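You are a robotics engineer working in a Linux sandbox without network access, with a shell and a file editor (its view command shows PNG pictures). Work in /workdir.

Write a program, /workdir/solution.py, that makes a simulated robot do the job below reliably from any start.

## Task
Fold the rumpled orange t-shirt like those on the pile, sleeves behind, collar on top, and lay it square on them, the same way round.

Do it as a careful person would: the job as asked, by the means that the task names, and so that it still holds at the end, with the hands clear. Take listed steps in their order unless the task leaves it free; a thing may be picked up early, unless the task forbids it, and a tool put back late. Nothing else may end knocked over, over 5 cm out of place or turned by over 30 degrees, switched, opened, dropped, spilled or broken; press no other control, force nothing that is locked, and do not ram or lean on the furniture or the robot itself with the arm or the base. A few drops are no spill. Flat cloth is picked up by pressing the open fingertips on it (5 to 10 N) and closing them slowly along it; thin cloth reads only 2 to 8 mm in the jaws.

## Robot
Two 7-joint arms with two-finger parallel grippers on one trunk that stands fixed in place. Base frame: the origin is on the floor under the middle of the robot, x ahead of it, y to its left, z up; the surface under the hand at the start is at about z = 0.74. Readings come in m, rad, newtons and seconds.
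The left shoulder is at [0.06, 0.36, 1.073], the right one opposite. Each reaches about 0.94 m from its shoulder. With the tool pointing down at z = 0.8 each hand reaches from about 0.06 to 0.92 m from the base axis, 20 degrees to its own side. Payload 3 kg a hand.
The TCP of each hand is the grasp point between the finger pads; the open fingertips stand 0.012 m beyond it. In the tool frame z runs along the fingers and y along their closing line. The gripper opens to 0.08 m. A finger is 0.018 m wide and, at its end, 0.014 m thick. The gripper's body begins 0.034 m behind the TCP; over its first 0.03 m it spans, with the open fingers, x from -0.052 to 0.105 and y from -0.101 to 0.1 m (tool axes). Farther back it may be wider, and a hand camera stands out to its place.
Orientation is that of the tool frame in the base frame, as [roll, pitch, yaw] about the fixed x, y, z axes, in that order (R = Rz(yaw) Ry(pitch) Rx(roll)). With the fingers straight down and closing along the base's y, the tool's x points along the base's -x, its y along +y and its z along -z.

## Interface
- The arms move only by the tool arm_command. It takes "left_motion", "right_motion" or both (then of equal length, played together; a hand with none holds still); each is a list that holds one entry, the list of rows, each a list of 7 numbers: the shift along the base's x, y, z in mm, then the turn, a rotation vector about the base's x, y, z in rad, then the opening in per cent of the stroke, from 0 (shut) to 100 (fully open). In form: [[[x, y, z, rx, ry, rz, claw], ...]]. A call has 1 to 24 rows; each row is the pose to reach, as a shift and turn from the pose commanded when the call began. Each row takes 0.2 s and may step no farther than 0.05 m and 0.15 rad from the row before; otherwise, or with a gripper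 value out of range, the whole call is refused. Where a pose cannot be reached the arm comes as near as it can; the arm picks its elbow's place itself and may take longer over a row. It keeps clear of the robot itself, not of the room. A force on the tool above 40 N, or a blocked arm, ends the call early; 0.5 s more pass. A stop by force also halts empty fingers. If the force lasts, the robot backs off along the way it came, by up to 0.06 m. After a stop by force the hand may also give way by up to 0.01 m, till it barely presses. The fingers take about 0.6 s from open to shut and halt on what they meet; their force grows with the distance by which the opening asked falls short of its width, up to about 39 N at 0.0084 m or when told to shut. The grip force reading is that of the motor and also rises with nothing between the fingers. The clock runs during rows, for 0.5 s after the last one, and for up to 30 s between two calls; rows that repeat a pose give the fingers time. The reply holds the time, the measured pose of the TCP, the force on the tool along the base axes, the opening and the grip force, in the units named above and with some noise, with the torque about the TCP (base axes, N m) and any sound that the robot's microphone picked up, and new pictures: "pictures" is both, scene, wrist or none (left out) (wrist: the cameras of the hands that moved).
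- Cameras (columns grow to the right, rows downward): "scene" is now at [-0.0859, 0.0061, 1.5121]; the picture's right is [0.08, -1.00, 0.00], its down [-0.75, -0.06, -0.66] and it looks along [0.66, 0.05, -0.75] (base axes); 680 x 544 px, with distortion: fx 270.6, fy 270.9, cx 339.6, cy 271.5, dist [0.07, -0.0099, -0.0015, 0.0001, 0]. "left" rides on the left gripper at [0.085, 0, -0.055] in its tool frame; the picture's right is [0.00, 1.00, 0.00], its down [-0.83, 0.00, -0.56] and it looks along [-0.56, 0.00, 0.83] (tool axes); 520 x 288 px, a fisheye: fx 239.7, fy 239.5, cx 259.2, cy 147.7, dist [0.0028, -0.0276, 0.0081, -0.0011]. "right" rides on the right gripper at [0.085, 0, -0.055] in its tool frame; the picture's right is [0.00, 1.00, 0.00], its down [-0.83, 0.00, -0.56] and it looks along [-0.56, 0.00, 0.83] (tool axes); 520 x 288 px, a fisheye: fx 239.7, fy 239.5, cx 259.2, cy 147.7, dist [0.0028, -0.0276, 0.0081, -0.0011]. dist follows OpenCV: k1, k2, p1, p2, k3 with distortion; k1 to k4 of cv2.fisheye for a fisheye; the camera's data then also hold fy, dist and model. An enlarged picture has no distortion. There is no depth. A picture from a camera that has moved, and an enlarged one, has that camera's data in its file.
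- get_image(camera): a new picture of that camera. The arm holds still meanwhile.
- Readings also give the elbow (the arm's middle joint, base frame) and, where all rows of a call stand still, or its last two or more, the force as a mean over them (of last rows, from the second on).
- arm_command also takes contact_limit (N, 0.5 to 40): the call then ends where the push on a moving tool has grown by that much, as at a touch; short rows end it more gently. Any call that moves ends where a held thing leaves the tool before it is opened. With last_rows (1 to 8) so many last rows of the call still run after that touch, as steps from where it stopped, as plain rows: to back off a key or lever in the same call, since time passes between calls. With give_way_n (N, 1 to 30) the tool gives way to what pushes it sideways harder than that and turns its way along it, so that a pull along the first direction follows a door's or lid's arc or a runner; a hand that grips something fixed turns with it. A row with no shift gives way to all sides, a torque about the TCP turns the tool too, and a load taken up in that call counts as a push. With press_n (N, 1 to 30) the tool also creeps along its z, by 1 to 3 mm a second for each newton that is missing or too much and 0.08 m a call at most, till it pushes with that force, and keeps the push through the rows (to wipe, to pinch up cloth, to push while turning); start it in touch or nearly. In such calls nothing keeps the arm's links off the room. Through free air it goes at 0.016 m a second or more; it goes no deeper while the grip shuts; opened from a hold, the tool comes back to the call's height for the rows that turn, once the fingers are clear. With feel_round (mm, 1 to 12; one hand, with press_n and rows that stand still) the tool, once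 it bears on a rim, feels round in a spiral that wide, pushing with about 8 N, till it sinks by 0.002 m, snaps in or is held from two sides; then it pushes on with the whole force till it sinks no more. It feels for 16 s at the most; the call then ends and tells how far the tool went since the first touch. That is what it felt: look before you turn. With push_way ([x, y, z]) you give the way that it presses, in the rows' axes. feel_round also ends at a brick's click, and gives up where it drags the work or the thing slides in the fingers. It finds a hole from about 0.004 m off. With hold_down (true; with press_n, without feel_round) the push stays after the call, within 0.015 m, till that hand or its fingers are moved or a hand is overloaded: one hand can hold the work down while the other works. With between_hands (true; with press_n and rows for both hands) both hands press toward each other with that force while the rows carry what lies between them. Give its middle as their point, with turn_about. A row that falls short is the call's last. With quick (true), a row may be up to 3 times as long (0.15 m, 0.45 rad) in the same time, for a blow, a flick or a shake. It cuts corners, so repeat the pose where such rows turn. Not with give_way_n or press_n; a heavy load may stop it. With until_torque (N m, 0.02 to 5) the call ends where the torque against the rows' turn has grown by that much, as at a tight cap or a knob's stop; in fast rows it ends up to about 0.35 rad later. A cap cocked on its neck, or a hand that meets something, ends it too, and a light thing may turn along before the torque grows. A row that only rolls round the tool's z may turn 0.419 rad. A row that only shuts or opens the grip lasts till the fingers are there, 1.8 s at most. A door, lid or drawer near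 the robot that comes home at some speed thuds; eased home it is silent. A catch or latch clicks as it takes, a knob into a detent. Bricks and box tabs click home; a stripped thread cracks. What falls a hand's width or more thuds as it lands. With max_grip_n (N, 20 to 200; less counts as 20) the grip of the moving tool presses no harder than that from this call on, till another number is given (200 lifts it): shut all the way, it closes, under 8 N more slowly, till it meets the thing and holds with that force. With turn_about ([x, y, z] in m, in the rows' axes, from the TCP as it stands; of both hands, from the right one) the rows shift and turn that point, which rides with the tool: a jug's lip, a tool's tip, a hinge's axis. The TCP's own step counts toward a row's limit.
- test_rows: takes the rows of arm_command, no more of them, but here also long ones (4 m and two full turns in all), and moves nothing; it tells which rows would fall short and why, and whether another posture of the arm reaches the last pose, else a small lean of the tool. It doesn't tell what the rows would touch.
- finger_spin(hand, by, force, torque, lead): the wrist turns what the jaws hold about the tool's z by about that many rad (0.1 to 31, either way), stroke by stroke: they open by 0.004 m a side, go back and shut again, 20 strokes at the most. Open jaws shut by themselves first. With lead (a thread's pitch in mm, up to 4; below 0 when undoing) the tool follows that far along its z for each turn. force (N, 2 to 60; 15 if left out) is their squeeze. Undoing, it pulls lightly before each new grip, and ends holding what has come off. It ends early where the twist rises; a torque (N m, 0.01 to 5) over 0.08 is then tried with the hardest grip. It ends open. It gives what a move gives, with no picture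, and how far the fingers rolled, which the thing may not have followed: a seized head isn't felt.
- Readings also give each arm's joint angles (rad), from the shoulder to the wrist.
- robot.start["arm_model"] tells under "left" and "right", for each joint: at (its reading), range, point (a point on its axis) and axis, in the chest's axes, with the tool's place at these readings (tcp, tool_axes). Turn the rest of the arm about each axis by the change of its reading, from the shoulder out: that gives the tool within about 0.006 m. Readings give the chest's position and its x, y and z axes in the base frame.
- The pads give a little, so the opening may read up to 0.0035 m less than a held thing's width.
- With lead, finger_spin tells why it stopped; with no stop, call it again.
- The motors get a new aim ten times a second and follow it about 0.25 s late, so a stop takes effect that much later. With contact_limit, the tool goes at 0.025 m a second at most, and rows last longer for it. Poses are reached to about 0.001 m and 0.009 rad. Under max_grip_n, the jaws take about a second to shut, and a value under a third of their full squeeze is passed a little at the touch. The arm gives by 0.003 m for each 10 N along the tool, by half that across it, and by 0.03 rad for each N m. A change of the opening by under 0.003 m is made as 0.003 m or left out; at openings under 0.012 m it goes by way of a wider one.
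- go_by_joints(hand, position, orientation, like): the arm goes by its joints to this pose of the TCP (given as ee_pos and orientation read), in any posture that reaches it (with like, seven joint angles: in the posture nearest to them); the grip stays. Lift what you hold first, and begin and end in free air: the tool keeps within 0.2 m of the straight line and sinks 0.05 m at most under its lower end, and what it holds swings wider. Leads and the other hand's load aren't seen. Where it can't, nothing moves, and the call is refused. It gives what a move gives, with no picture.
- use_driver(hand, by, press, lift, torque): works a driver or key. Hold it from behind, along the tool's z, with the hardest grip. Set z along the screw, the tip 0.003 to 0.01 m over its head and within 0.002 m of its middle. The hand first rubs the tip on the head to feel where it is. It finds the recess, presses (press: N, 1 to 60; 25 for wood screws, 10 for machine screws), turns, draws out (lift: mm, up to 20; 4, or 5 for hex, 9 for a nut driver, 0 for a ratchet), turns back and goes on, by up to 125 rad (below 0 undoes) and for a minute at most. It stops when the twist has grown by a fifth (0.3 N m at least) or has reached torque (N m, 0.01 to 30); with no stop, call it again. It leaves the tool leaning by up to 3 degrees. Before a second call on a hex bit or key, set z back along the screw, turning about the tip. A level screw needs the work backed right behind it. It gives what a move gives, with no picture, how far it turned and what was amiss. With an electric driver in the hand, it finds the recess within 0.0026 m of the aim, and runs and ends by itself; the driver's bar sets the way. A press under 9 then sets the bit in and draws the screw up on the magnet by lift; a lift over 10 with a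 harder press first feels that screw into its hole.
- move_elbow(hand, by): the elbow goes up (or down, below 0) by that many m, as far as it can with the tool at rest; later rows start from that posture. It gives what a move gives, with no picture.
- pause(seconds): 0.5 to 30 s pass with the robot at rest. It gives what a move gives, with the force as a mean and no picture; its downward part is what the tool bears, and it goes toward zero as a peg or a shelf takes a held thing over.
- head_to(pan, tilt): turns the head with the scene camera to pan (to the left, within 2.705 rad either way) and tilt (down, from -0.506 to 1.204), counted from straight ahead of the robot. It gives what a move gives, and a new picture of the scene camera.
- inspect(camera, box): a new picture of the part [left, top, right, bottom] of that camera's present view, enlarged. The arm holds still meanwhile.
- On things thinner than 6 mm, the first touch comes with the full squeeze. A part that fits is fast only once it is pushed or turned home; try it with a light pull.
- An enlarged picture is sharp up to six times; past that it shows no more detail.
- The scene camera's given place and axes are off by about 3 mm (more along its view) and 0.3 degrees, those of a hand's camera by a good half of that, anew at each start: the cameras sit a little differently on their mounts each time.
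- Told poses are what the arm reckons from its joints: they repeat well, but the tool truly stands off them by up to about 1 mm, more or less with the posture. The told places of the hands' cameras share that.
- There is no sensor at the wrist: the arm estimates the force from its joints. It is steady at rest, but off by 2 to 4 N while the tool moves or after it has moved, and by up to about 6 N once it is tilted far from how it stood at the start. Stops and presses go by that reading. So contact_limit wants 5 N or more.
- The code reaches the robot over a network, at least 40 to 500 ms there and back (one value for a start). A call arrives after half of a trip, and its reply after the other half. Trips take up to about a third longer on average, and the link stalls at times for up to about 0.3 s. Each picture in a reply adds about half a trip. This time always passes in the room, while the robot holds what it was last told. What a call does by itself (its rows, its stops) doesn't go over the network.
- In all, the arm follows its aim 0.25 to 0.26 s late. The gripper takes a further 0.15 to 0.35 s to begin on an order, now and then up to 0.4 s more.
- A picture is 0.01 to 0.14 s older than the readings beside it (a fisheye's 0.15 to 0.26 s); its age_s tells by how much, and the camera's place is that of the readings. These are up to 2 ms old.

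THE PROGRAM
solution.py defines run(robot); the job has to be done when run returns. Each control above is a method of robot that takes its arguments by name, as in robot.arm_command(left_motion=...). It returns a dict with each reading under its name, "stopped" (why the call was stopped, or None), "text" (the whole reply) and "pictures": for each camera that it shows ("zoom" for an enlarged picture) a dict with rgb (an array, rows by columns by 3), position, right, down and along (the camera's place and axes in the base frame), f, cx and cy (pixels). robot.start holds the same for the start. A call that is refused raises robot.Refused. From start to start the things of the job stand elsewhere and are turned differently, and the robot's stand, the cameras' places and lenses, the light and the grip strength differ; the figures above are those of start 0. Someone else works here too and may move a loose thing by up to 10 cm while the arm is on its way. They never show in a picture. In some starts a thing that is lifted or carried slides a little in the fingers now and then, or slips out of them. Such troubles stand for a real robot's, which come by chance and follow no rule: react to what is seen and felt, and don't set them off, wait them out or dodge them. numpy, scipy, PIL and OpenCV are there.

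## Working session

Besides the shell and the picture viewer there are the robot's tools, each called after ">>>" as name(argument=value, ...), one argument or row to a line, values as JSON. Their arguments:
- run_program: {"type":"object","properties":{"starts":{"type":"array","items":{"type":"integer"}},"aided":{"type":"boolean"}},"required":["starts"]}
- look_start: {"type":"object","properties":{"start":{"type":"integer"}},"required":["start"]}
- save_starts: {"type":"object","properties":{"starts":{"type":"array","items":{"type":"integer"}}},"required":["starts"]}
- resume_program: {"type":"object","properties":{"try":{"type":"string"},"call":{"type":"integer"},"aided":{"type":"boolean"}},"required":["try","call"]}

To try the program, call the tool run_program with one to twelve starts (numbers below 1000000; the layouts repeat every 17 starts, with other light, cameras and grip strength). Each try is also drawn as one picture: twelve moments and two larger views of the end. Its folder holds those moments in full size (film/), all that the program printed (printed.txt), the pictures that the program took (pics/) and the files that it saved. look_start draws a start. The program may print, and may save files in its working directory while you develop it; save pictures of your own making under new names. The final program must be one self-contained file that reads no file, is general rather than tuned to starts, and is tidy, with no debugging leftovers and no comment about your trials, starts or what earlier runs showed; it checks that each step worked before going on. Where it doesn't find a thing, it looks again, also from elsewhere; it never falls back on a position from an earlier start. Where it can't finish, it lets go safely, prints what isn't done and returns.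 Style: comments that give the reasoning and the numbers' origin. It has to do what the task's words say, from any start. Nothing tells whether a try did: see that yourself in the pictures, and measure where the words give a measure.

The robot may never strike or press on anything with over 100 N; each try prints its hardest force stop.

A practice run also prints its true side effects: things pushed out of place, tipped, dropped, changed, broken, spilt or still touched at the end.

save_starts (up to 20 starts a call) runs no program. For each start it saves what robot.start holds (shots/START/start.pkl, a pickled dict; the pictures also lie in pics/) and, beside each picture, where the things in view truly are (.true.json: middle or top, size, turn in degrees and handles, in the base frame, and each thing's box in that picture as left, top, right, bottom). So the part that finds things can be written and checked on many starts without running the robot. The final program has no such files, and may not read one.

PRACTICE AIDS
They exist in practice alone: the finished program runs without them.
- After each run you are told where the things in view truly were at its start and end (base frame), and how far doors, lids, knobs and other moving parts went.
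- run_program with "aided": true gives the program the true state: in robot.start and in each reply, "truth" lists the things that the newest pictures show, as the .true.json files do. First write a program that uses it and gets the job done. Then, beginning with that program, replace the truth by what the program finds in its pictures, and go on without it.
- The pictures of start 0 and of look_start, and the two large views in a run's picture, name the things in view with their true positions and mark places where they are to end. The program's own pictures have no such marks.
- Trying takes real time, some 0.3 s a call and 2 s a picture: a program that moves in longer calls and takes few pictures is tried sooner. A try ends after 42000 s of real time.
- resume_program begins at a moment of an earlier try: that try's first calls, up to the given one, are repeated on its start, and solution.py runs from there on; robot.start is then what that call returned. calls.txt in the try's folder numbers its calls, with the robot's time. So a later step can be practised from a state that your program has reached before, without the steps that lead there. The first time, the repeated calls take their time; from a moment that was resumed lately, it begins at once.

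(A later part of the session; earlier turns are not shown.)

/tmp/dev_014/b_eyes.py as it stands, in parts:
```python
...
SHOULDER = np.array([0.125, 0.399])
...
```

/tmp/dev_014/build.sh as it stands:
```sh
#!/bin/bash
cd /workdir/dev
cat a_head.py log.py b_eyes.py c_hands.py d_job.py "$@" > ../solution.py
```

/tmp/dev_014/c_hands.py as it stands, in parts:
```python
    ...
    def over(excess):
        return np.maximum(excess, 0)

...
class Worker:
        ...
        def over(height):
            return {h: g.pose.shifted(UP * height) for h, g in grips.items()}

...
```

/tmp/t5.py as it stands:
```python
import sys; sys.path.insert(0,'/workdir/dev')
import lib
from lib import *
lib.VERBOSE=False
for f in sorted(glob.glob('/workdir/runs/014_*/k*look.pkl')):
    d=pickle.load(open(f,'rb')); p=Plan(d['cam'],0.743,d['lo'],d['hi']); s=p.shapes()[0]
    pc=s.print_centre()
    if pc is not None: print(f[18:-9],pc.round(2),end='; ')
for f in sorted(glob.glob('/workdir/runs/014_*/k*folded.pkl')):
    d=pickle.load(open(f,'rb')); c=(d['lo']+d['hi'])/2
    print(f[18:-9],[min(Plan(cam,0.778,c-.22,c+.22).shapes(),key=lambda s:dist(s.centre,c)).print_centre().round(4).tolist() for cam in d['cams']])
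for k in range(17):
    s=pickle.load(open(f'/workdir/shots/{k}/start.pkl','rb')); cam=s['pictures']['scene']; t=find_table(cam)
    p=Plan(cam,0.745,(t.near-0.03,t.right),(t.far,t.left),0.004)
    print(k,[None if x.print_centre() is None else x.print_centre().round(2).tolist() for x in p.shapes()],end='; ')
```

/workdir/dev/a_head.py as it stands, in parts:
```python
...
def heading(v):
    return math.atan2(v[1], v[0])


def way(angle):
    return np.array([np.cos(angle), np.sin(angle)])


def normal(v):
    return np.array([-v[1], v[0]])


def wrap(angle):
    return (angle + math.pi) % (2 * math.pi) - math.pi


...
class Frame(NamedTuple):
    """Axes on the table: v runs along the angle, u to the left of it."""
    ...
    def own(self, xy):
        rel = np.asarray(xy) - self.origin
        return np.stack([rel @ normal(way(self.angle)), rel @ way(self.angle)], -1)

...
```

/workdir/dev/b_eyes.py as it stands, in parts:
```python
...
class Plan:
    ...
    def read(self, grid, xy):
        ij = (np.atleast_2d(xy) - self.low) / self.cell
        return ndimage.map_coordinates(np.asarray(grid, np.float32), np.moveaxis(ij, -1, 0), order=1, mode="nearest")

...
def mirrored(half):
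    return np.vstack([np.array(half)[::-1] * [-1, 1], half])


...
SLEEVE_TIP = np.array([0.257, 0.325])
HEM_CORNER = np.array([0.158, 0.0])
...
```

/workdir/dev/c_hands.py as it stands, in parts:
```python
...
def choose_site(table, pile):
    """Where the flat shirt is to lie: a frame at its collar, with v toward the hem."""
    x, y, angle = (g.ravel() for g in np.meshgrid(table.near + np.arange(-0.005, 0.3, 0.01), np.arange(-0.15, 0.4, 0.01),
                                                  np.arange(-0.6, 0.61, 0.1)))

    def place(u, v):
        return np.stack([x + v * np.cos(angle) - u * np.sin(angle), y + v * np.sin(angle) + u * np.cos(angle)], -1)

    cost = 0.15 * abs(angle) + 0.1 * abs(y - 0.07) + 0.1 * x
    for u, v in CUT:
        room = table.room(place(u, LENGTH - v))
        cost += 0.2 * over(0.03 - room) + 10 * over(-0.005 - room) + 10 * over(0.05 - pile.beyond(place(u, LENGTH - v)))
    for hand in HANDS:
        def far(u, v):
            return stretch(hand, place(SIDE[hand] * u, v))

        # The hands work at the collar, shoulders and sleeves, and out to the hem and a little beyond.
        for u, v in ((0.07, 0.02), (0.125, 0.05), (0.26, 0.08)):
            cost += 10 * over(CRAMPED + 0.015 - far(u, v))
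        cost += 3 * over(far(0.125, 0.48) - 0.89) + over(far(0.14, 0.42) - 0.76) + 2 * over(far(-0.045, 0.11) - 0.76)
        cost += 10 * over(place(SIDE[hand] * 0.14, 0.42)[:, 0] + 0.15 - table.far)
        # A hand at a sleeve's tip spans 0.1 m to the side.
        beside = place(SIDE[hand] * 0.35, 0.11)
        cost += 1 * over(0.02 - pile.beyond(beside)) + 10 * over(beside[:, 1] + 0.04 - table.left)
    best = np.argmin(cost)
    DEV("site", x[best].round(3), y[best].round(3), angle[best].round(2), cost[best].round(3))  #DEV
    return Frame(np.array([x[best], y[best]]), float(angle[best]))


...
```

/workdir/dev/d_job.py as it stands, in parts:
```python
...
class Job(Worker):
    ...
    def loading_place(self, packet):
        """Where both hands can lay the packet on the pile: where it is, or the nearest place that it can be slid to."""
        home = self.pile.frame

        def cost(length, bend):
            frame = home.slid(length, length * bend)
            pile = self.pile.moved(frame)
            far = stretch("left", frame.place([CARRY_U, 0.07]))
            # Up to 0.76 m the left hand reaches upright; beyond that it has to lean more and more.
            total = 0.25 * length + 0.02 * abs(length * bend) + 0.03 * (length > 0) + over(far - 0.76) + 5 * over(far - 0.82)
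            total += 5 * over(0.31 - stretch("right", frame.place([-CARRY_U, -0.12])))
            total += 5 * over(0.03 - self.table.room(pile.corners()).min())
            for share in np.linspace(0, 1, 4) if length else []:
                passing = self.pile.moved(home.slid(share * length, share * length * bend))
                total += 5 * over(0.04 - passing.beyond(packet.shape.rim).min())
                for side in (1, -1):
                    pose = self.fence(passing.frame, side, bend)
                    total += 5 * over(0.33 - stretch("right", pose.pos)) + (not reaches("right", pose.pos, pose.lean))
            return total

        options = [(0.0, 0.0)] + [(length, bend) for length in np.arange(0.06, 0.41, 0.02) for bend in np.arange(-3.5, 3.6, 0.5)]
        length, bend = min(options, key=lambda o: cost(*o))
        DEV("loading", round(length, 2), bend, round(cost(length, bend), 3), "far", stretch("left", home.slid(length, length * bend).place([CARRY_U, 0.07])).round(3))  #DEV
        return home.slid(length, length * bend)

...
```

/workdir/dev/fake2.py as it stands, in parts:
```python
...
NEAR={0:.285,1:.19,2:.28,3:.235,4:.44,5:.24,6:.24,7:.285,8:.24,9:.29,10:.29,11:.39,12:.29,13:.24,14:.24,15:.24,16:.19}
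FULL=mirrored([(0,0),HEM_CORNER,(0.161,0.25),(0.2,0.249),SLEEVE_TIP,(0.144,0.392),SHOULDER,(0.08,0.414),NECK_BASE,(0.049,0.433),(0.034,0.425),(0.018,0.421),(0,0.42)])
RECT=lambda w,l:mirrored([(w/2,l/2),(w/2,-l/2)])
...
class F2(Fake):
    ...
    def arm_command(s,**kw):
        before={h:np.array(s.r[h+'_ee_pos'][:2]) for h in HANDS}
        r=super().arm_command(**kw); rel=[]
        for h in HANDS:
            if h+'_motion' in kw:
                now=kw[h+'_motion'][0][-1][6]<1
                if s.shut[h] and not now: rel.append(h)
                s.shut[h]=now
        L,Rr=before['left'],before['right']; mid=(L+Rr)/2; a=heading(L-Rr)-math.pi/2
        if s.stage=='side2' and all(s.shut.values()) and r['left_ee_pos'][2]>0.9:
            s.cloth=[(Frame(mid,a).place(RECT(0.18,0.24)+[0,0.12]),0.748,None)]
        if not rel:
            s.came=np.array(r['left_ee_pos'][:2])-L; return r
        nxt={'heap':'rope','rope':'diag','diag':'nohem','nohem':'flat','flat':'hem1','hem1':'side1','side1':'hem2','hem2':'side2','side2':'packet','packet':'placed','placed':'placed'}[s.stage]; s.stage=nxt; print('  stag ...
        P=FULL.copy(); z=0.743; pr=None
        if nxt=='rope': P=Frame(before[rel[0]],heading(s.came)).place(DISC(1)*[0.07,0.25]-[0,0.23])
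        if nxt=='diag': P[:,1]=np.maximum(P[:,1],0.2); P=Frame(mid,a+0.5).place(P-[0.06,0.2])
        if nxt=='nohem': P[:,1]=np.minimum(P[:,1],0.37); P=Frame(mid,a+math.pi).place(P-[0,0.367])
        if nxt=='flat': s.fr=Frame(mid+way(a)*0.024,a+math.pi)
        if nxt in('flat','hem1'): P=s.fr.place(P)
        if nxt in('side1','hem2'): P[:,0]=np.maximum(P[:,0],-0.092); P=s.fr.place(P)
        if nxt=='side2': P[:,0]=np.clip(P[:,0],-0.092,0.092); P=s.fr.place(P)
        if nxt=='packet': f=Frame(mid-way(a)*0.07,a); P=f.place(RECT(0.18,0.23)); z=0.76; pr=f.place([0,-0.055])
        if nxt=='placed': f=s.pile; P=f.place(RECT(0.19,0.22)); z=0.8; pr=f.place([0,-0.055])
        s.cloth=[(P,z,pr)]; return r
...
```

```bash
cd /workdir/dev; python3 - <<'EOF'
def sub(f,a,b):
    s=open(f).read(); assert s.count(a)==1,(f,a,s.count(a)); open(f,'w').write(s.replace(a,b))
sub('c_hands.py','0.1 * abs(y - 0.07)','0.15 * abs(y - 0.1)')
sub('d_job.py','0.02 * abs(length * bend) + 0.03 * (length > 0)','0.03 * abs(length * bend) + 0.02 * (length > 0) + 0.3 * over(abs(frame.angle) - 0.58)')
sub('d_job.py','np.arange(-3.5, 3.6, 0.5)]','np.arange(-4.5, 4.6, 0.5)]')
# stand-in: pile follows the pusher, packet is lifted
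sub('fake2.py',"FULL=mirrored([(0,0),HEM_CORNER,(0.161,0.25),(0.2,0.249),SLEEVE_TIP,(0.144,0.392),SHOULDER,","FULL=mirrored([(0,0),HEM_CORNER,(0.161,0.25),(0.2,0.249),SLEEVE_TIP,(0.144,0.392),(0.125,0.399),")
sub('fake2.py',"        if not rel:\n","""        if s.stage=='packet' and all(s.shut.values()) and r['left_ee_pos'][2]>0.9: s.cloth=[]
        if 'right_motion' in kw and s.stage in('packet','placed'):
            rows=np.array(kw['right_motion'][0]); P3=p0+rows[:,:3]/1000; low=np.where((P3[:,2]<0.765)&(rows[:,6]>99))[0]
            if len(low)>6:
                ro=R.from_rotvec(rows[low[-1],3:6])*r0; ang=heading(ro.apply([0,1,0])[:2])-math.pi
                side=np.sign(ro.apply([0,0,1])[:2]@normal(way(ang))); old=s.pile
                s.pile=Frame(P3[low[-1],:2]+side*normal(way(ang))*0.131,wrap(ang)); print('  slid',s.pile)
                if s.stage=='placed': s.cloth=[(s.pile.place(old.own(p)),z,s.pile.place(old.own(pr))) for p,z,pr in s.cloth]
        if not rel:
""")
sub('fake2.py',"        r=super().arm_command(**kw)","        p0=np.array(s.r['right_ee_pos']); r0=R.from_euler('xyz',s.r['right_orientation'])\n        r=super().arm_command(**kw)")
sub('fake2.py',"RECT(0.18,0.23))","RECT(0.18,0.22))")
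EOF
./build.sh; python3 t5.py | cut -c1-120; python3 fake2.py 0 2 4 7 2>&1 | tail -70; grep -h -E "FAULT|RESTART|laid|loading|hangs|strip" /tmp/fk/full{0,2,4,7}.txt
```

```text
0 site [0.35 0.05] -0.0 slide 0.1 turn 0.0 to [ 0.48 -0.34] 0.56 far 0.752 near 0.364 gap 0.123 {'left': (np.float64(0.2
1 site [0.32 0.08] -0.1 slide 0.0 turn 0.0 to [ 0.41 -0.37] 0.58 far 0.742 near 0.316 gap 0.154 {'left': (np.float64(0.2
2 site [0.34 0.06] -0.0 slide 0.23 turn 1.08 to [ 0.58 -0.25] 0.56 far 0.752 near 0.451 gap 0.066 {'left': (np.float64(0
3 site [0.35 0.07] -0.0 slide 0.16 turn 0.0 to [ 0.49 -0.24] -0.24 far 0.752 near 0.311 gap 0.106 {'left': (np.float64(0
4 site [0.44 0.01] -0.0 slide 0.16 turn 0.32 to [ 0.64 -0.27] 0.6 far 0.802 near 0.517 gap 0.04 {'left': (np.float64(0.2
5 site [0.34 0.06] -0.0 slide 0.23 turn 0.96 to [ 0.57 -0.28] 0.56 far 0.762 near 0.442 gap 0.086 {'left': (np.float64(0
6 site [0.36 0.25] -0.6 slide 0.06 turn 0.0 to [ 0.47 -0.14] -0.16 far 0.663 near 0.336 gap 0.064 {'left': (np.float64(0
7 site [0.35 0.1 ] -0.1 slide 0.12 turn 0.54 to [ 0.65 -0.16] -0.04 far 0.808 near 0.487 gap 0.054 {'left': (np.float64(
8 site [0.34 0.06] -0.0 slide 0.14 turn 0.49 to [ 0.55 -0.27] 0.4 far 0.757 near 0.402 gap 0.094 {'left': (np.float64(0.
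9 site [0.34 0.06] -0.0 slide 0.2 turn 0.0 to [ 0.49 -0.24] -0.16 far 0.746 near 0.313 gap 0.105 {'left': (np.float64(0.
10 site [0.34 0.06] -0.0 slide 0.16 turn 0.72 to [ 0.59 -0.2 ] 0.32 far 0.752 near 0.445 gap 0.058 {'left': (np.float64(
11 site [0.38 0.06] -0.0 slide 0.18 turn 0.45 to [ 0.58 -0.26] 0.55 far 0.762 near 0.455 gap 0.073 {'left': (np.float64(
12 site [0.36 0.13] -0.2 slide 0.06 turn 0.03 to [ 0.53 -0.24] -0.02 far 0.758 near 0.351 gap 0.132 {'left': (np.float64
13 site [0.34 0.11] -0.2 slide 0.0 turn 0.0 to [ 0.5  -0.28] 0.21 far 0.749 near 0.333 gap 0.125 {'left': (np.float64(0.
14 site [0.36 0.1 ] -0.0 slide 0.12 turn 0.24 to [ 0.5  -0.24] -0.2 far 0.756 near 0.314 gap 0.146 {'left': (np.float64(
15 site [0.34 0.08] -0.0 slide 0.12 turn 0.54 to [ 0.5  -0.29] 0.21 far 0.757 near 0.341 gap 0.152 {'left': (np.float64(
16 site [0.32 0.02] -0.0 slide 0.22 turn 0.33 to [ 0.49 -0.22] -0.21 far 0.741 near 0.315 gap 0.043 {'left': (np.float64
===== 0
  stage rope 38.9
  stage diag 59.7
  stage nohem 81.9
  stage flat 102.6
  stage hem1 116.5
  stage side1 130.6
  stage hem2 145.1
  stage side2 159.8
  stage packet 177.4
  slid Frame(origin=array([ 0.47984669, -0.34939643]), angle=0.5585613536001048)
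  stage placed 222.2
  slid Frame(origin=array([ 0.525266  , -0.42197114]), angle=0.5585613536001048)
===== 2
  stage rope 39.1
  stage diag 59.7
  stage nohem 81.7
  stage flat 102.4
  stage hem1 116.3
  stage side1 130.4
  stage hem2 144.9
  stage side2 159.6
  stage packet 177.2
  slid Frame(origin=array([ 0.60787175, -0.24362311]), angle=0.5563427680157744)
  stage placed 220.7
  slid Frame(origin=array([ 0.61060699, -0.49062911]), angle=-0.5236572319842261)
===== 4
  stage rope 42.3
  stage diag 63.4
  stage nohem 85.2
  stage flat 110.4
  stage hem1 127.4
  stage side1 141.7
  stage hem2 156.4
  stage side2 170.9
  stage packet 188.5
  slid Frame(origin=array([ 0.6619259 , -0.28322818]), angle=0.6304635530877247)
  stage placed 228.4
  slid Frame(origin=array([ 0.71999227, -0.40101384]), angle=0.2804635530877242)
===== 7
  stage rope 38.7
  stage diag 59.7
  stage nohem 81.9
  stage flat 102.6
  stage hem1 116.5
  stage side1 130.6
  stage hem2 145.1
  stage side2 160.2
  stage packet 178.0
  slid Frame(origin=array([ 0.67965454, -0.17314038]), angle=-0.0364386213655874)
  stage placed 219.3
  slid Frame(origin=array([ 0.6424462 , -0.28737819]), angle=-0.5764386213655879)
strip [[92, 92, 92, 92, 92, 92, 92, 92], [91, 91, 91, 91, 91, 91, 91, 91]]
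loading 0.1 0.0 0.045 far 0.753
hangs 0.0
laid low [-0.096 -0.111] high [0.095 0.111] off [-0.  0.]
strip [[91, 91, 91, 91, 91, 91, 91, 91], [92, 92, 92, 92, 92, 92, 92, 92]]
loading 0.24 4.5 0.112 far 0.752
hangs 0.0
laid low [-0.095 -0.111] high [0.096 0.111] off [ 0. -0.]
strip [[91, 91, 91, 91, 91, 91, 91, 92], [92, 92, 92, 92, 92, 92, 92, 91]]
loading 0.14 2.5 0.138 far 0.817
hangs 0.0
laid low [-0.095 -0.111] high [0.096 0.111] off [ 0. -0.]
strip [[92, 92, 92, 92, 92, 92, 92, 92], [92, 91, 92, 92, 91, 92, 92, 92]]
loading 0.12 4.5 0.114 far 0.808
hangs 0.0
laid low [-0.096 -0.112] high [0.096 0.111] off [0. 0.]
```

>>> run_program(
  starts=[17,18,19,20,21,22,24,26,27,28,30,33],
  aided=true,
)

```text
start 17: the program ran to its end; ended at 424 s after 195 calls; force stops 0; side effects: none; picture: runs/024_start17/film.png
truly, at the start (base frame, m): orange t-shirt middle [0.578, -0.022, 0.768], its own corners (two of the hem, then the upper outer ends) [[0.558, -0.084, 0.742], [0.646, -0.058, 0.742], [0.674, -0.029, 0.741], [0.494, -0.064, 0.741]], the middle of its top edge [0.601, 0.077, 0.742], 20% lying open; folded orange t-shirt middle [0.529, -0.428, 0.771], turned -58.0 degrees; folded orange t-shirt middle [0.525, -0.43, 0.75], turned -61.0 degrees
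truly, at the end (base frame, m): orange t-shirt middle [0.497, -0.41, 0.789], its own corners (two of the hem, then the upper outer ends) [[0.454, -0.305, 0.75], [0.515, -0.309, 0.787], [0.545, -0.461, 0.782], [0.484, -0.39, 0.787]], the middle of its top edge [0.601, -0.365, 0.784], 32% lying open; folded orange t-shirt middle [0.526, -0.429, 0.771], turned -58.0 degrees; folded orange t-shirt middle [0.523, -0.434, 0.75], turned -59.0 degrees
Not done: a hand fell short of its place
Not done neatly: the packet has fallen open

start 18: the program ran to its end; ended at 522 s after 229 calls; force stops 1, the hardest at 53 N; side effects: none; picture: runs/024_start18/film.png
truly, at the start (base frame, m): orange t-shirt middle [0.414, 0.098, 0.768], its own corners (two of the hem, then the upper outer ends) [[0.387, 0.038, 0.742], [0.478, 0.054, 0.742], [0.509, 0.081, 0.741], [0.326, 0.065, 0.741]], the middle of its top edge [0.447, 0.194, 0.742], 21% lying open; folded orange t-shirt middle [0.411, -0.373, 0.771], turned -57.0 degrees; folded orange t-shirt middle [0.406, -0.375, 0.75], turned -59.0 degrees
truly, at the end (base frame, m): orange t-shirt middle [0.477, 0.088, 0.756], its own corners (two of the hem, then the upper outer ends) [[0.47, 0.104, 0.742], [0.49, 0.223, 0.742], [0.438, 0.287, 0.747], [0.458, -0.114, 0.741]], the middle of its top edge [0.52, 0.093, 0.773], 37% lying open; folded orange t-shirt middle [0.411, -0.374, 0.771], turned -57.0 degrees; folded orange t-shirt middle [0.406, -0.375, 0.75], turned -59.0 degrees
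Not done: the shirt could not be spread out

start 19: the program ran to its end; ended at 310 s after 134 calls; force stops 0; side effects: none; picture: runs/024_start19/film.png
truly, at the start (base frame, m): orange t-shirt middle [0.529, -0.112, 0.768], its own corners (two of the hem, then the upper outer ends) [[0.507, -0.173, 0.742], [0.596, -0.151, 0.742], [0.625, -0.123, 0.741], [0.444, -0.15, 0.741]], the middle of its top edge [0.557, -0.014, 0.742], 20% lying open; folded orange t-shirt middle [0.582, -0.482, 0.771], turned -120.0 degrees; folded orange t-shirt middle [0.58, -0.474, 0.75], turned -123.0 degrees
truly, at the end (base frame, m): orange t-shirt middle [0.524, 0.239, 0.769], its own corners (two of the hem, then the upper outer ends) [[0.56, 0.235, 0.747], [0.462, 0.26, 0.742], [0.57, 0.18, 0.741], [0.587, 0.21, 0.752]], the middle of its top edge [0.554, 0.215, 0.781], 17% lying open; folded orange t-shirt middle [0.576, -0.478, 0.771], turned -120.0 degrees; folded orange t-shirt middle [0.572, -0.472, 0.75], turned -122.0 degrees
Not done: a hand fell short of its place

start 20: the program ran to its end; ended at 289 s after 134 calls; force stops 0; side effects: none; picture: runs/024_start20/film.png
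truly, at the start (base frame, m): orange t-shirt middle [0.481, 0.085, 0.768], its own corners (two of the hem, then the upper outer ends) [[0.483, 0.02, 0.742], [0.558, 0.074, 0.742], [0.574, 0.111, 0.741], [0.416, 0.018, 0.741]], the middle of its top edge [0.47, 0.186, 0.742], 20% lying open; folded orange t-shirt middle [0.452, -0.391, 0.771], turned -104.0 degrees; folded orange t-shirt middle [0.45, -0.39, 0.75], turned -106.0 degrees
truly, at the end (base frame, m): orange t-shirt middle [0.495, 0.227, 0.77], its own corners (two of the hem, then the upper outer ends) [[0.516, 0.306, 0.741], [0.47, 0.251, 0.741], [0.452, 0.178, 0.742], [0.572, 0.195, 0.763]], the middle of its top edge [0.487, 0.149, 0.792], 16% lying open; folded orange t-shirt middle [0.447, -0.39, 0.771], turned -106.0 degrees; folded orange t-shirt middle [0.444, -0.39, 0.75], turned -106.0 degrees
Not done: a hand fell short of its place

start 21: the program ran to its end; ended at 337 s after 140 calls; force stops 0; side effects: none; picture: runs/024_start21/film.png
truly, at the start (base frame, m): orange t-shirt middle [0.706, 0.048, 0.768], its own corners (two of the hem, then the upper outer ends) [[0.716, -0.017, 0.742], [0.784, 0.046, 0.742], [0.796, 0.085, 0.741], [0.65, -0.026, 0.741]], the middle of its top edge [0.683, 0.147, 0.742], 20% lying open; folded orange t-shirt middle [0.706, -0.412, 0.771], turned -74.0 degrees; folded orange t-shirt middle [0.704, -0.404, 0.75], turned -76.0 degrees
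truly, at the end (base frame, m): orange t-shirt middle [0.609, 0.286, 0.77], its own corners (two of the hem, then the upper outer ends) [[0.539, 0.319, 0.742], [0.541, 0.254, 0.743], [0.685, 0.247, 0.741], [0.575, 0.373, 0.741]], the middle of its top edge [0.669, 0.319, 0.742], 18% lying open; folded orange t-shirt middle [0.704, -0.413, 0.771], turned -76.0 degrees; folded orange t-shirt middle [0.703, -0.408, 0.75], turned -77.0 degrees
Not done: a hand fell short of its place

start 22: the program ran to its end; ended at 585 s after 229 calls; force stops 0; side effects: none; picture: runs/024_start22/film.png
truly, at the start (base frame, m): orange t-shirt middle [0.55, -0.072, 0.768], its own corners (two of the hem, then the upper outer ends) [[0.52, -0.131, 0.742], [0.611, -0.119, 0.742], [0.644, -0.095, 0.741], [0.461, -0.1, 0.741]], the middle of its top edge [0.589, 0.022, 0.742], 20% lying open; folded orange t-shirt middle [0.585, -0.509, 0.771], turned -113.0 degrees; folded orange t-shirt middle [0.583, -0.501, 0.75], turned -115.0 degrees
truly, at the end (base frame, m): orange t-shirt middle [0.587, -0.498, 0.795], its own corners (two of the hem, then the upper outer ends) [[0.662, -0.511, 0.788], [0.6, -0.585, 0.783], [0.576, -0.608, 0.793], [0.611, -0.454, 0.792]], the middle of its top edge [0.681, -0.554, 0.783], 30% lying open; folded orange t-shirt middle [0.585, -0.509, 0.771], turned -114.0 degrees; folded orange t-shirt middle [0.583, -0.503, 0.75], turned -115.0 degrees
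Not done: a hand fell short of its place
Not done neatly: the sides aren't folded straight
Not done neatly: the fold isn't square
Not done neatly: the collar doesn't lie flat in the middle

start 24: the program ran to its end; ended at 506 s after 229 calls; force stops 0; side effects: none; picture: runs/024_start24/film.png
truly, at the start (base frame, m): orange t-shirt middle [0.58, 0.14, 0.768], its own corners (two of the hem, then the upper outer ends) [[0.579, 0.075, 0.742], [0.656, 0.124, 0.742], [0.675, 0.16, 0.741], [0.512, 0.077, 0.741]], the middle of its top edge [0.576, 0.242, 0.742], 21% lying open; folded orange t-shirt middle [0.615, -0.278, 0.771], turned -123.0 degrees; folded orange t-shirt middle [0.614, -0.27, 0.75], turned -126.0 degrees
truly, at the end (base frame, m): orange t-shirt middle [0.623, -0.265, 0.796], its own corners (two of the hem, then the upper outer ends) [[0.702, -0.306, 0.792], [0.676, -0.324, 0.792], [0.602, -0.336, 0.793], [0.639, -0.238, 0.79]], the middle of its top edge [0.698, -0.327, 0.784], 25% lying open; folded orange t-shirt middle [0.624, -0.275, 0.771], turned -125.0 degrees; folded orange t-shirt middle [0.621, -0.27, 0.75], turned -126.0 degrees
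Not done: a hand fell short of its place

start 26: the program ran to its end; ended at 493 s after 225 calls; force stops 0; side effects: none; picture: runs/024_start26/film.png
truly, at the start (base frame, m): orange t-shirt middle [0.537, 0.023, 0.768], its own corners (two of the hem, then the upper outer ends) [[0.498, -0.03, 0.742], [0.59, -0.033, 0.742], [0.626, -0.014, 0.741], [0.444, 0.01, 0.741]], the middle of its top edge [0.59, 0.11, 0.742], 20% lying open; folded orange t-shirt middle [0.461, -0.435, 0.771], turned -99.0 degrees; folded orange t-shirt middle [0.459, -0.437, 0.75], turned -102.0 degrees
truly, at the end (base frame, m): orange t-shirt middle [0.474, 0.251, 0.777], its own corners (two of the hem, then the upper outer ends) [[0.43, 0.327, 0.742], [0.482, 0.319, 0.745], [0.517, 0.264, 0.792], [0.499, 0.153, 0.741]], the middle of its top edge [0.421, 0.225, 0.803], 15% lying open; folded orange t-shirt middle [0.461, -0.435, 0.771], turned -99.0 degrees; folded orange t-shirt middle [0.459, -0.437, 0.75], turned -102.0 degrees
Not done: stopped in row 3 (left hand): the held thing left the tool; the commanded pose is now the measured one

start 27: the program ran to its end; ended at 577 s after 266 calls; force stops 1, the hardest at 49 N; side effects: none; picture: runs/024_start27/film.png
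truly, at the start (base frame, m): orange t-shirt middle [0.588, -0.052, 0.768], its own corners (two of the hem, then the upper outer ends) [[0.571, -0.115, 0.742], [0.658, -0.086, 0.742], [0.685, -0.055, 0.741], [0.506, -0.097, 0.741]], the middle of its top edge [0.607, 0.048, 0.742], 20% lying open; folded orange t-shirt middle [0.588, -0.36, 0.771], turned -113.0 degrees; folded orange t-shirt middle [0.587, -0.351, 0.75], turned -116.0 degrees
truly, at the end (base frame, m): orange t-shirt middle [0.57, -0.335, 0.796], its own corners (two of the hem, then the upper outer ends) [[0.64, -0.366, 0.786], [0.555, -0.231, 0.749], [0.595, -0.369, 0.783], [0.596, -0.294, 0.796]], the middle of its top edge [0.681, -0.393, 0.783], 30% lying open; folded orange t-shirt middle [0.58, -0.357, 0.771], turned -115.0 degrees; folded orange t-shirt middle [0.577, -0.351, 0.75], turned -116.0 degrees
Not done: a hand fell short of its place

start 28: the program ran to its end; ended at 298 s after 138 calls; force stops 0; side effects: none; picture: runs/024_start28/film.png
truly, at the start (base frame, m): orange t-shirt middle [0.589, -0.115, 0.768], its own corners (two of the hem, then the upper outer ends) [[0.582, -0.18, 0.742], [0.663, -0.137, 0.742], [0.685, -0.103, 0.741], [0.515, -0.171, 0.741]], the middle of its top edge [0.594, -0.013, 0.742], 20% lying open; folded orange t-shirt middle [0.639, -0.433, 0.771], turned -84.0 degrees; folded orange t-shirt middle [0.639, -0.426, 0.75], turned -86.0 degrees
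truly, at the end (base frame, m): orange t-shirt middle [0.591, 0.223, 0.766], its own corners (two of the hem, then the upper outer ends) [[0.578, 0.245, 0.742], [0.565, 0.198, 0.741], [0.579, 0.129, 0.741], [0.558, 0.317, 0.766]], the middle of its top edge [0.632, 0.224, 0.742], 24% lying open; folded orange t-shirt middle [0.633, -0.432, 0.771], turned -85.0 degrees; folded orange t-shirt middle [0.633, -0.426, 0.75], turned -86.0 degrees
Not done: a hand fell short of its place

start 30: the program ran to its end; ended at 250 s after 111 calls; force stops 0; side effects: none; picture: runs/024_start30/film.png
truly, at the start (base frame, m): orange t-shirt middle [0.55, 0.084, 0.768], its own corners (two of the hem, then the upper outer ends) [[0.526, 0.023, 0.742], [0.616, 0.044, 0.742], [0.646, 0.071, 0.741], [0.464, 0.048, 0.741]], the middle of its top edge [0.58, 0.182, 0.742], 20% lying open; folded orange t-shirt middle [0.496, -0.285, 0.771], turned -78.0 degrees; folded orange t-shirt middle [0.495, -0.275, 0.75], turned -81.0 degrees
truly, at the end (base frame, m): orange t-shirt middle [0.503, 0.084, 0.753], its own corners (two of the hem, then the upper outer ends) [[0.617, 0.267, 0.742], [0.443, 0.152, 0.753], [0.447, -0.085, 0.755], [0.551, 0.246, 0.743]], the middle of its top edge [0.381, 0.078, 0.742], 43% lying open; folded orange t-shirt middle [0.497, -0.286, 0.771], turned -78.0 degrees; folded orange t-shirt middle [0.496, -0.276, 0.75], turned -80.0 degrees
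Not done: the shirt could not be spread out

start 33: the program ran to its end; ended at 288 s after 117 calls; force stops 0; side effects: none; picture: runs/024_start33/film.png
truly, at the start (base frame, m): orange t-shirt middle [0.428, -0.136, 0.768], its own corners (two of the hem, then the upper outer ends) [[0.402, -0.196, 0.742], [0.492, -0.18, 0.742], [0.523, -0.154, 0.741], [0.341, -0.168, 0.741]], the middle of its top edge [0.463, -0.04, 0.742], 20% lying open; folded orange t-shirt middle [0.411, -0.428, 0.771], turned -121.0 degrees; folded orange t-shirt middle [0.409, -0.42, 0.75], turned -124.0 degrees
truly, at the end (base frame, m): orange t-shirt middle [0.405, -0.417, 0.796], its own corners (two of the hem, then the upper outer ends) [[0.453, -0.452, 0.803], [0.455, -0.474, 0.796], [0.39, -0.486, 0.791], [0.435, -0.352, 0.792]], the middle of its top edge [0.483, -0.466, 0.783], 26% lying open; folded orange t-shirt middle [0.407, -0.427, 0.771], turned -123.0 degrees; folded orange t-shirt middle [0.405, -0.421, 0.75], turned -123.0 degrees
```

```bash
cd /workdir/runs; for k in 17 18 19 20 21 22; do echo "=== $k"; grep -E "^(HOLD|MISHAP|FLAT|strip|FAULT|RESTART|half|folded|loading|hang|laid|NOT DONE|ROPE|   !!|   REPINCH)" 024_start$k/full.txt | sed -E 's/\[\(\[.*//' | cut -c1-210; done
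```

```text
=== 17
folded [ 0.524 -0.43 ] 32.0 [0.177 0.212] top 0.777 print [ 0.001 -0.056] fill 0.967 juts [0.001 0.001 0.007 0.001] 
HOLD rope 0 
ROPE left [ 0.689 -0.006] [-0.99 -0.17]
HOLD ends -0.08 
   !! stopped in row 4 (left hand): the force on the tool changed by as much as was asked; the commanded pose now lies on the row's line, as far along as the tool got | stopped in row 4 (left hand): the force o
HOLD hem 0.12 
FLAT 88.6
strip [[78, 79, 83, 84, 83, 83, 88, 90], [85, 89, 93, 96, 95, 91, 96, 101]]
   !! stopped in row 15 (left hand): the arm was blocked (arm near the other arm); the commanded pose is now the measured one | stops so far: 1 / stopped in row 15 (left hand): the arm was blocked (arm near the
RESTART stopped in row 15 (left hand): the arm was blocked (arm near the other arm); the commanded pose is now the measured one
HOLD rope 0 
ROPE left [0.776 0.004] [-0.92  0.39]
HOLD ends 0.05 
   !! stopped in row 4 (right hand): the force on the tool changed by as much as was asked; the commanded pose now lies on the row's line, as far along as the tool got | stops so far: 1 / stopped in row 4 (righ
HOLD sleeves -0.58 
   !! stopped in row 6 (left hand): the force on the tool changed by as much as was asked; the commanded pose now lies on the row's line, as far along as the tool got | stops so far: 1 / stopped in row 6 (left 
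HOLD hem -0.18 
FLAT 258.2
strip [[85, 89, 89, 87, 87, 86, 90, 92], [93, 95, 97, 96, 95, 91, 92, 93]]
half [-0.     0.043] 0.075 hem 0.0 0.284 fold 0.103 [0.0028, 0.0025]
folded [0.539 0.07 ] -5.5 [0.184 0.215] top 0.765 print [ 0.003 -0.052] fill 0.924 juts [0.003 0.008 0.016 0.001] 
folded [ 0.522 -0.428] 32.3 [0.177 0.212] top 0.776 print [ 0.001 -0.055] fill 0.968 juts [0.002 0.001 0.006 0.001] 
loading 0.1 0.0 0.045 far 0.748
folded [ 0.471 -0.349] 34.8 [0.177 0.212] top 0.776 print [ 0.001 -0.056] fill 0.962 juts [0.002 0.001 0.007 0.001] 
hanging 0.18 [0.0067, 0.0067]
hangs 0.25762257
FAULT the packet has fallen open
   !! None | left hand out of reach, approached as far as the arm can: row 10 (row 10: the arm would meet the other arm; short by 0.013 m and 0.052 rad) / stops so far: 1
RESTART a hand fell short of its place
NOT DONE a hand fell short of its place
=== 18
folded [ 0.406 -0.379] 33.3 [0.178 0.214] top 0.775 print [ 0.001 -0.056] fill 0.96 juts [0.002 0.001 0.007 0.001] 
HOLD rope 0 
ROPE left [0.521 0.099] [-1.   -0.08]
HOLD ends -0.18 
   !! stopped in row 2 (left hand): the force on the tool passed its limit at 53 N (the readings are from after the stop); the commanded pose is now the measured one | stops so far: 1, the hardest at 53 N / sto
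MISHAP stopped in row 2 (left hand): the force on the tool passed its limit at 53 N (the readings are from after the stop); the commanded pose is now the measured one
HOLD ends -0.11 
   !! stopped in row 4 (left hand): the force on the tool changed by as much as was asked; the commanded pose now lies on the row's line, as far along as the tool got | stops so far: 1, the hardest at 53 N / st
HOLD hem 0.03 
FLAT 100.6
strip [[80, 83, 87, 89, 88, 88, 89, 89], [90, 91, 91, 88, 89, 89, 87, 93]]
half [-0.002  0.041] 0.073 hem -0.005 0.282 fold 0.111 [0.0038, 0.0058]
folded [0.522 0.042] -8.1 [0.185 0.219] top 0.767 print [ 0.015 -0.047] fill 0.933 juts [0.001 0.012 0.013 0.002] 
folded [ 0.405 -0.378] 34.5 [0.177 0.214] top 0.775 print [ 0.003 -0.056] fill 0.964 juts [0.001 0.002 0.007 0.001] 
loading 0.0 0.0 0.007 far 0.741
hanging 0.183 [0.0054, 0.0077]
hangs 0.031828176
   !! None | left hand out of reach, approached as far as the arm can: row 10 (row 10: the arm would meet the other arm; short by 0.022 m and 0.105 rad) / right hand out of reach, approached as far as the arm c
RESTART a hand fell short of its place
   !! None | left hand out of reach, approached as far as the arm can: row 6 (row 6: the arm would meet the other arm; short by 0.003 m and 0.0 rad) / stops so far: 1, the hardest at 53 N
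   !! None | right hand out of reach, approached as far as the arm can: row 9 (row 9: the arm would meet the other arm; short by 0.001 m and 0.07 rad) / stops so far: 1, the hardest at 53 N
ROPE left [ 0.463 -0.338] [-0.82 -0.57]
HOLD rope 0 
ROPE left [0.551 0.144] [-1.    0.08]
HOLD ends -0.01 
   !! stopped in row 6 (right hand): the force on the tool changed by as much as was asked; the commanded pose now lies on the row's line, as far along as the tool got | stops so far: 1, the hardest at 53 N / s
HOLD sleeves -0.84 
   REPINCH right
   !! stopped in row 7 (left hand): the force on the tool changed by as much as was asked; the commanded pose now lies on the row's line, as far along as the tool got | stops so far: 1, the hardest at 53 N / st
HOLD sleeves 0.8 
   !! stopped in row 5 (left hand): the force on the tool changed by as much as was asked; the commanded pose now lies on the row's line, as far along as the tool got | stops so far: 1, the hardest at 53 N / st
HOLD rope 0 
ROPE left [0.727 0.091] [-1.  0.]
HOLD ends -0.12 
   !! stopped in row 6 (right hand): the force on the tool changed by as much as was asked; the commanded pose now lies on the row's line, as far along as the tool got | stops so far: 1, the hardest at 53 N / s
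HOLD sleeves -0.93 
   !! stopped in row 4 (right hand): the force on the tool changed by as much as was asked; the commanded pose now lies on the row's line, as far along as the tool got | stops so far: 1, the hardest at 53 N / s
HOLD sleeves -0.74 
   !! stopped in row 6 (right hand): the force on the tool changed by as much as was asked; the commanded pose now lies on the row's line, as far along as the tool got | stops so far: 1, the hardest at 53 N / s
HOLD rope 0 
ROPE left [ 0.72  -0.018] [-0.86  0.51]
NOT DONE the shirt could not be spread out
=== 19
folded [ 0.581 -0.481] -30.1 [0.18  0.215] top 0.772 print [ 0.    -0.056] fill 0.963 juts [0.002 0.001 0.007 0.001] 
HOLD rope 0 
ROPE left [ 0.642 -0.104] [-0.99 -0.16]
HOLD ends -0.15 
   !! stopped in row 6 (right hand): the force on the tool changed by as much as was asked; the commanded pose now lies on the row's line, as far along as the tool got | stopped in row 6 (right hand): the force
HOLD hem -0.14 
FLAT 101.5
strip [[90, 93, 91, 87, 88, 88, 92, 96], [79, 81, 81, 81, 83, 83, 83, 82]]
half [0.008 0.036] 0.072 hem 0.003 0.284 fold 0.113 [0.0025, 0.0032]
folded [0.544 0.065] -2.4 [0.169 0.205] top 0.768 print [-0.011 -0.045] fill 0.951 juts [0.007 0.002 0.009 0.001] 
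folded [ 0.579 -0.481] -30.0 [0.18  0.215] top 0.772 print [ 0.001 -0.055] fill 0.963 juts [0.002 0.001 0.007 0.001] 
loading 0.24 4.5 0.112 far 0.749
folded [ 0.573 -0.259] 36.1 [0.179 0.216] top 0.77 print [ 0.002 -0.056] fill 0.963 juts [0.001 0.001 0.007 0.001] 
hanging 0.17 [0.0079, 0.0024]
hangs 0.0
   !! None | left hand out of reach, approached as far as the arm can: row 10 (row 10: the arm would meet the other arm; short by 0.014 m and 0.052 rad)
RESTART a hand fell short of its place
ROPE right [ 0.64  -0.516] [-0.87  0.5 ]
   !! None | right hand out of reach, approached as far as the arm can: row 18 (row 18: the arm would meet the other arm; short by 0.032 m and 0.017 rad)
RESTART a hand fell short of its place
   !! None | right hand out of reach, approached as far as the arm can: row 1 (row 1: the arm would meet the other arm; short by 0.042 m and 0.035 rad)
   !! None | right hand out of reach, approached as far as the arm can: row 6 (row 6: the arm would meet the other arm; short by 0.009 m and 0.0 rad)
   !! None | right hand out of reach, approached as far as the arm can: row 6 (row 6: the arm would meet the other arm; short by 0.008 m and 0.0 rad)
NOT DONE a hand fell short of its place
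=== 20
folded [ 0.45  -0.392] -13.4 [0.177 0.212] top 0.769 print [ 0.001 -0.056] fill 0.968 juts [0.002 0.001 0.007 0.001] 
HOLD rope 0 
ROPE left [0.589 0.108] [-1.   -0.02]
HOLD ends 0.1 
   !! stopped in row 4 (right hand): the force on the tool changed by as much as was asked; the commanded pose now lies on the row's line, as far along as the tool got | stopped in row 4 (right hand): the force
HOLD hem -0.02 
FLAT 89.1
strip [[91, 92, 93, 93, 92, 90, 93, 92], [83, 83, 82, 83, 83, 81, 80, 85]]
half [0.004 0.038] 0.072 hem -0.004 0.283 fold 0.103 [0.0024, 0.0033]
folded [0.535 0.064] -1.3 [0.173 0.206] top 0.761 print [-0.004 -0.051] fill 0.962 juts [0.005 0.002 0.005 0.001] 
folded [ 0.448 -0.39 ] -13.1 [0.176 0.212] top 0.771 print [ 0.002 -0.055] fill 0.963 juts [0.002 0.001 0.006 0.001] 
loading 0.16 -0.5 0.062 far 0.758
folded [ 0.489 -0.242] -14.1 [0.177 0.214] top 0.769 print [ 0.003 -0.056] fill 0.964 juts [0.001 0.002 0.008 0.001] 
hanging 0.169 [0.0077, 0.0081]
hangs 0.0
   !! None | left hand out of reach, approached as far as the arm can: row 11 (row 11: the arm would meet the other arm; short by 0.014 m and 0.052 rad)
RESTART a hand fell short of its place
ROPE right [ 0.516 -0.406] [-0.97  0.23]
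   !! None | right hand out of reach, approached as far as the arm can: row 16 (row 16: the arm would meet the other arm; short by 0.007 m and 0.0 rad)
RESTART a hand fell short of its place
   !! None | right hand out of reach, approached as far as the arm can: row 1 (row 1: the arm would meet the other arm; short by 0.047 m and 0.052 rad)
   !! None | right hand out of reach, approached as far as the arm can: row 6 (row 6: the arm would meet the other arm; short by 0.007 m and 0.0 rad)
   !! None | right hand out of reach, approached as far as the arm can: row 6 (row 6: the arm would meet the other arm; short by 0.008 m and 0.0 rad)
NOT DONE a hand fell short of its place
=== 21
folded [ 0.704 -0.412] 16.4 [0.179 0.212] top 0.772 print [ 0.001 -0.056] fill 0.964 juts [0.002 0.002 0.007 0.001] 
HOLD rope 0 
ROPE left [0.81  0.082] [-0.99 -0.11]
HOLD ends -0.12 
   !! stopped in row 5 (right hand): the force on the tool changed by as much as was asked; the commanded pose now lies on the row's line, as far along as the tool got | stopped in row 5 (right hand): the force
HOLD hem 0.17 
   REPINCH left
FLAT 115.0
strip [[91, 93, 97, 101, 104, 106, 115, 117], [84, 86, 87, 88, 88, 83, 80, 77]]
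   REPINCH left
half [0.02  0.045] 0.079 hem 0.002 0.282 fold 0.102 [0.0027, 0.0027]
folded [0.641 0.017] -9.3 [0.186 0.209] top 0.767 print [-0.    -0.051] fill 0.97 juts [0.001 0.003 0.01  0.001] 
folded [ 0.703 -0.412] 16.4 [0.177 0.211] top 0.773 print [ 0.001 -0.055] fill 0.967 juts [0.002 0.002 0.007 0.001] 
loading 0.16 1.5 0.116 far 0.809
folded [ 0.642 -0.27 ] 32.0 [0.177 0.211] top 0.774 print [ 0.001 -0.056] fill 0.96 juts [0.002 0.001 0.007 0.001] 
hanging 0.173 [0.0049, 0.008]
hangs 0.027602088
   !! None | left hand out of reach, approached as far as the arm can: row 11 (row 11: the arm would meet the other arm; short by 0.014 m and 0.017 rad)
RESTART a hand fell short of its place
ROPE right [ 0.771 -0.393] [-0.96 -0.28]
   !! None | right hand out of reach, approached as far as the arm can: row 18 (row 18: the arm would meet the other arm; short by 0.006 m and 0.0 rad)
RESTART a hand fell short of its place
   !! None | right hand out of reach, approached as far as the arm can: row 1 (row 1: the arm would meet the other arm; short by 0.006 m and 0.017 rad)
   !! None | right hand out of reach, approached as far as the arm can: row 6 (row 6: the arm would meet the other arm; short by 0.009 m and 0.0 rad)
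   !! None | right hand out of reach, approached as far as the arm can: row 6 (row 6: the arm would meet the other arm; short by 0.008 m and 0.0 rad)
NOT DONE a hand fell short of its place
=== 22
folded [ 0.583 -0.509] -21.8 [0.178 0.213] top 0.776 print [ 0.002 -0.056] fill 0.966 juts [0.001 0.002 0.008 0.001] 
HOLD rope 0 
ROPE left [ 0.66  -0.079] [-1.   -0.02]
HOLD ends 0.1 
   !! stopped in row 5 (left hand): the force on the tool changed by as much as was asked; the commanded pose now lies on the row's line, as far along as the tool got | stopped in row 5 (left hand): the force o
HOLD hem 0.15 
FLAT 110.6
strip [[75, 77, 80, 81, 81, 83, 92, 96], [101, 104, 106, 107, 105, 105, 105, 104]]
half [-0.004  0.054] 0.082 hem -0.014 0.285 fold 0.105 [0.0022, 0.0056]
folded [0.537 0.027] 6.7 [0.205 0.221] top 0.762 print [ 0.009 -0.046] fill 0.924 juts [0.012 0.01  0.01  0.001] 
folded [ 0.583 -0.509] -21.8 [0.178 0.215] top 0.776 print [ 0.002 -0.056] fill 0.96 juts [0.002 0.001 0.009 0.001] 
loading 0.24 4.0 0.109 far 0.756
folded [ 0.56  -0.287] 36.9 [0.178 0.215] top 0.775 print [ 0.003 -0.057] fill 0.961 juts [0.001 0.002 0.008 0.001] 
hanging 0.185 [0.0081, 0.005]
hangs 0.5004519
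FAULT the packet has fallen open
RESTART the packet has fallen open
HOLD rope 0 
ROPE left [0.557 0.054] [-1.    0.03]
HOLD ends -0.15 
   !! stopped in row 6 (left hand): the force on the tool changed by as much as was asked; the commanded pose now lies on the row's line, as far along as the tool got | stopped in row 6 (left hand): the force o
HOLD sleeves 0.63 
   !! stopped in row 6 (left hand): the force on the tool changed by as much as was asked; the commanded pose now lies on the row's line, as far along as the tool got | stopped in row 6 (left hand): the force o
HOLD hem 0.31 
FLAT 400.6
strip [[66, 73, 77, 80, 79, 77, 79, 83], [149, 138, 120, 84, 83, 93, 100, 106]]
FAULT the sides aren't folded straight
half [-0.011  0.053] 0.077 hem -0.035 0.289 fold 0.109 [0.0022, 0.0042]
folded [ 0.543 -0.004] 7.2 [0.227 0.204] top 0.762 print [ 0.025 -0.047] fill 0.916 juts [0.007 0.006 0.011 0.001] 
FAULT the fold isn't square
FAULT the collar doesn't lie flat in the middle
folded [ 0.585 -0.509] -22.6 [0.177 0.213] top 0.778 print [ 0.002 -0.056] fill 0.96 juts [0.002 0.002 0.008 0.001] 
loading 0.22 4.5 0.12 far 0.771
folded [ 0.566 -0.303] 37.1 [0.178 0.214] top 0.776 print [ 0.001 -0.056] fill 0.961 juts [0.002 0.001 0.008 0.001] 
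hanging 0.168 [0.0078, 0.0053]
hangs 0.0892881
   !! None | left hand out of reach, approached as far as the arm can: row 10 (row 10: the arm would meet the other arm; short by 0.02 m and 0.087 rad)
RESTART a hand fell short of its place
NOT DONE a hand fell short of its place
```

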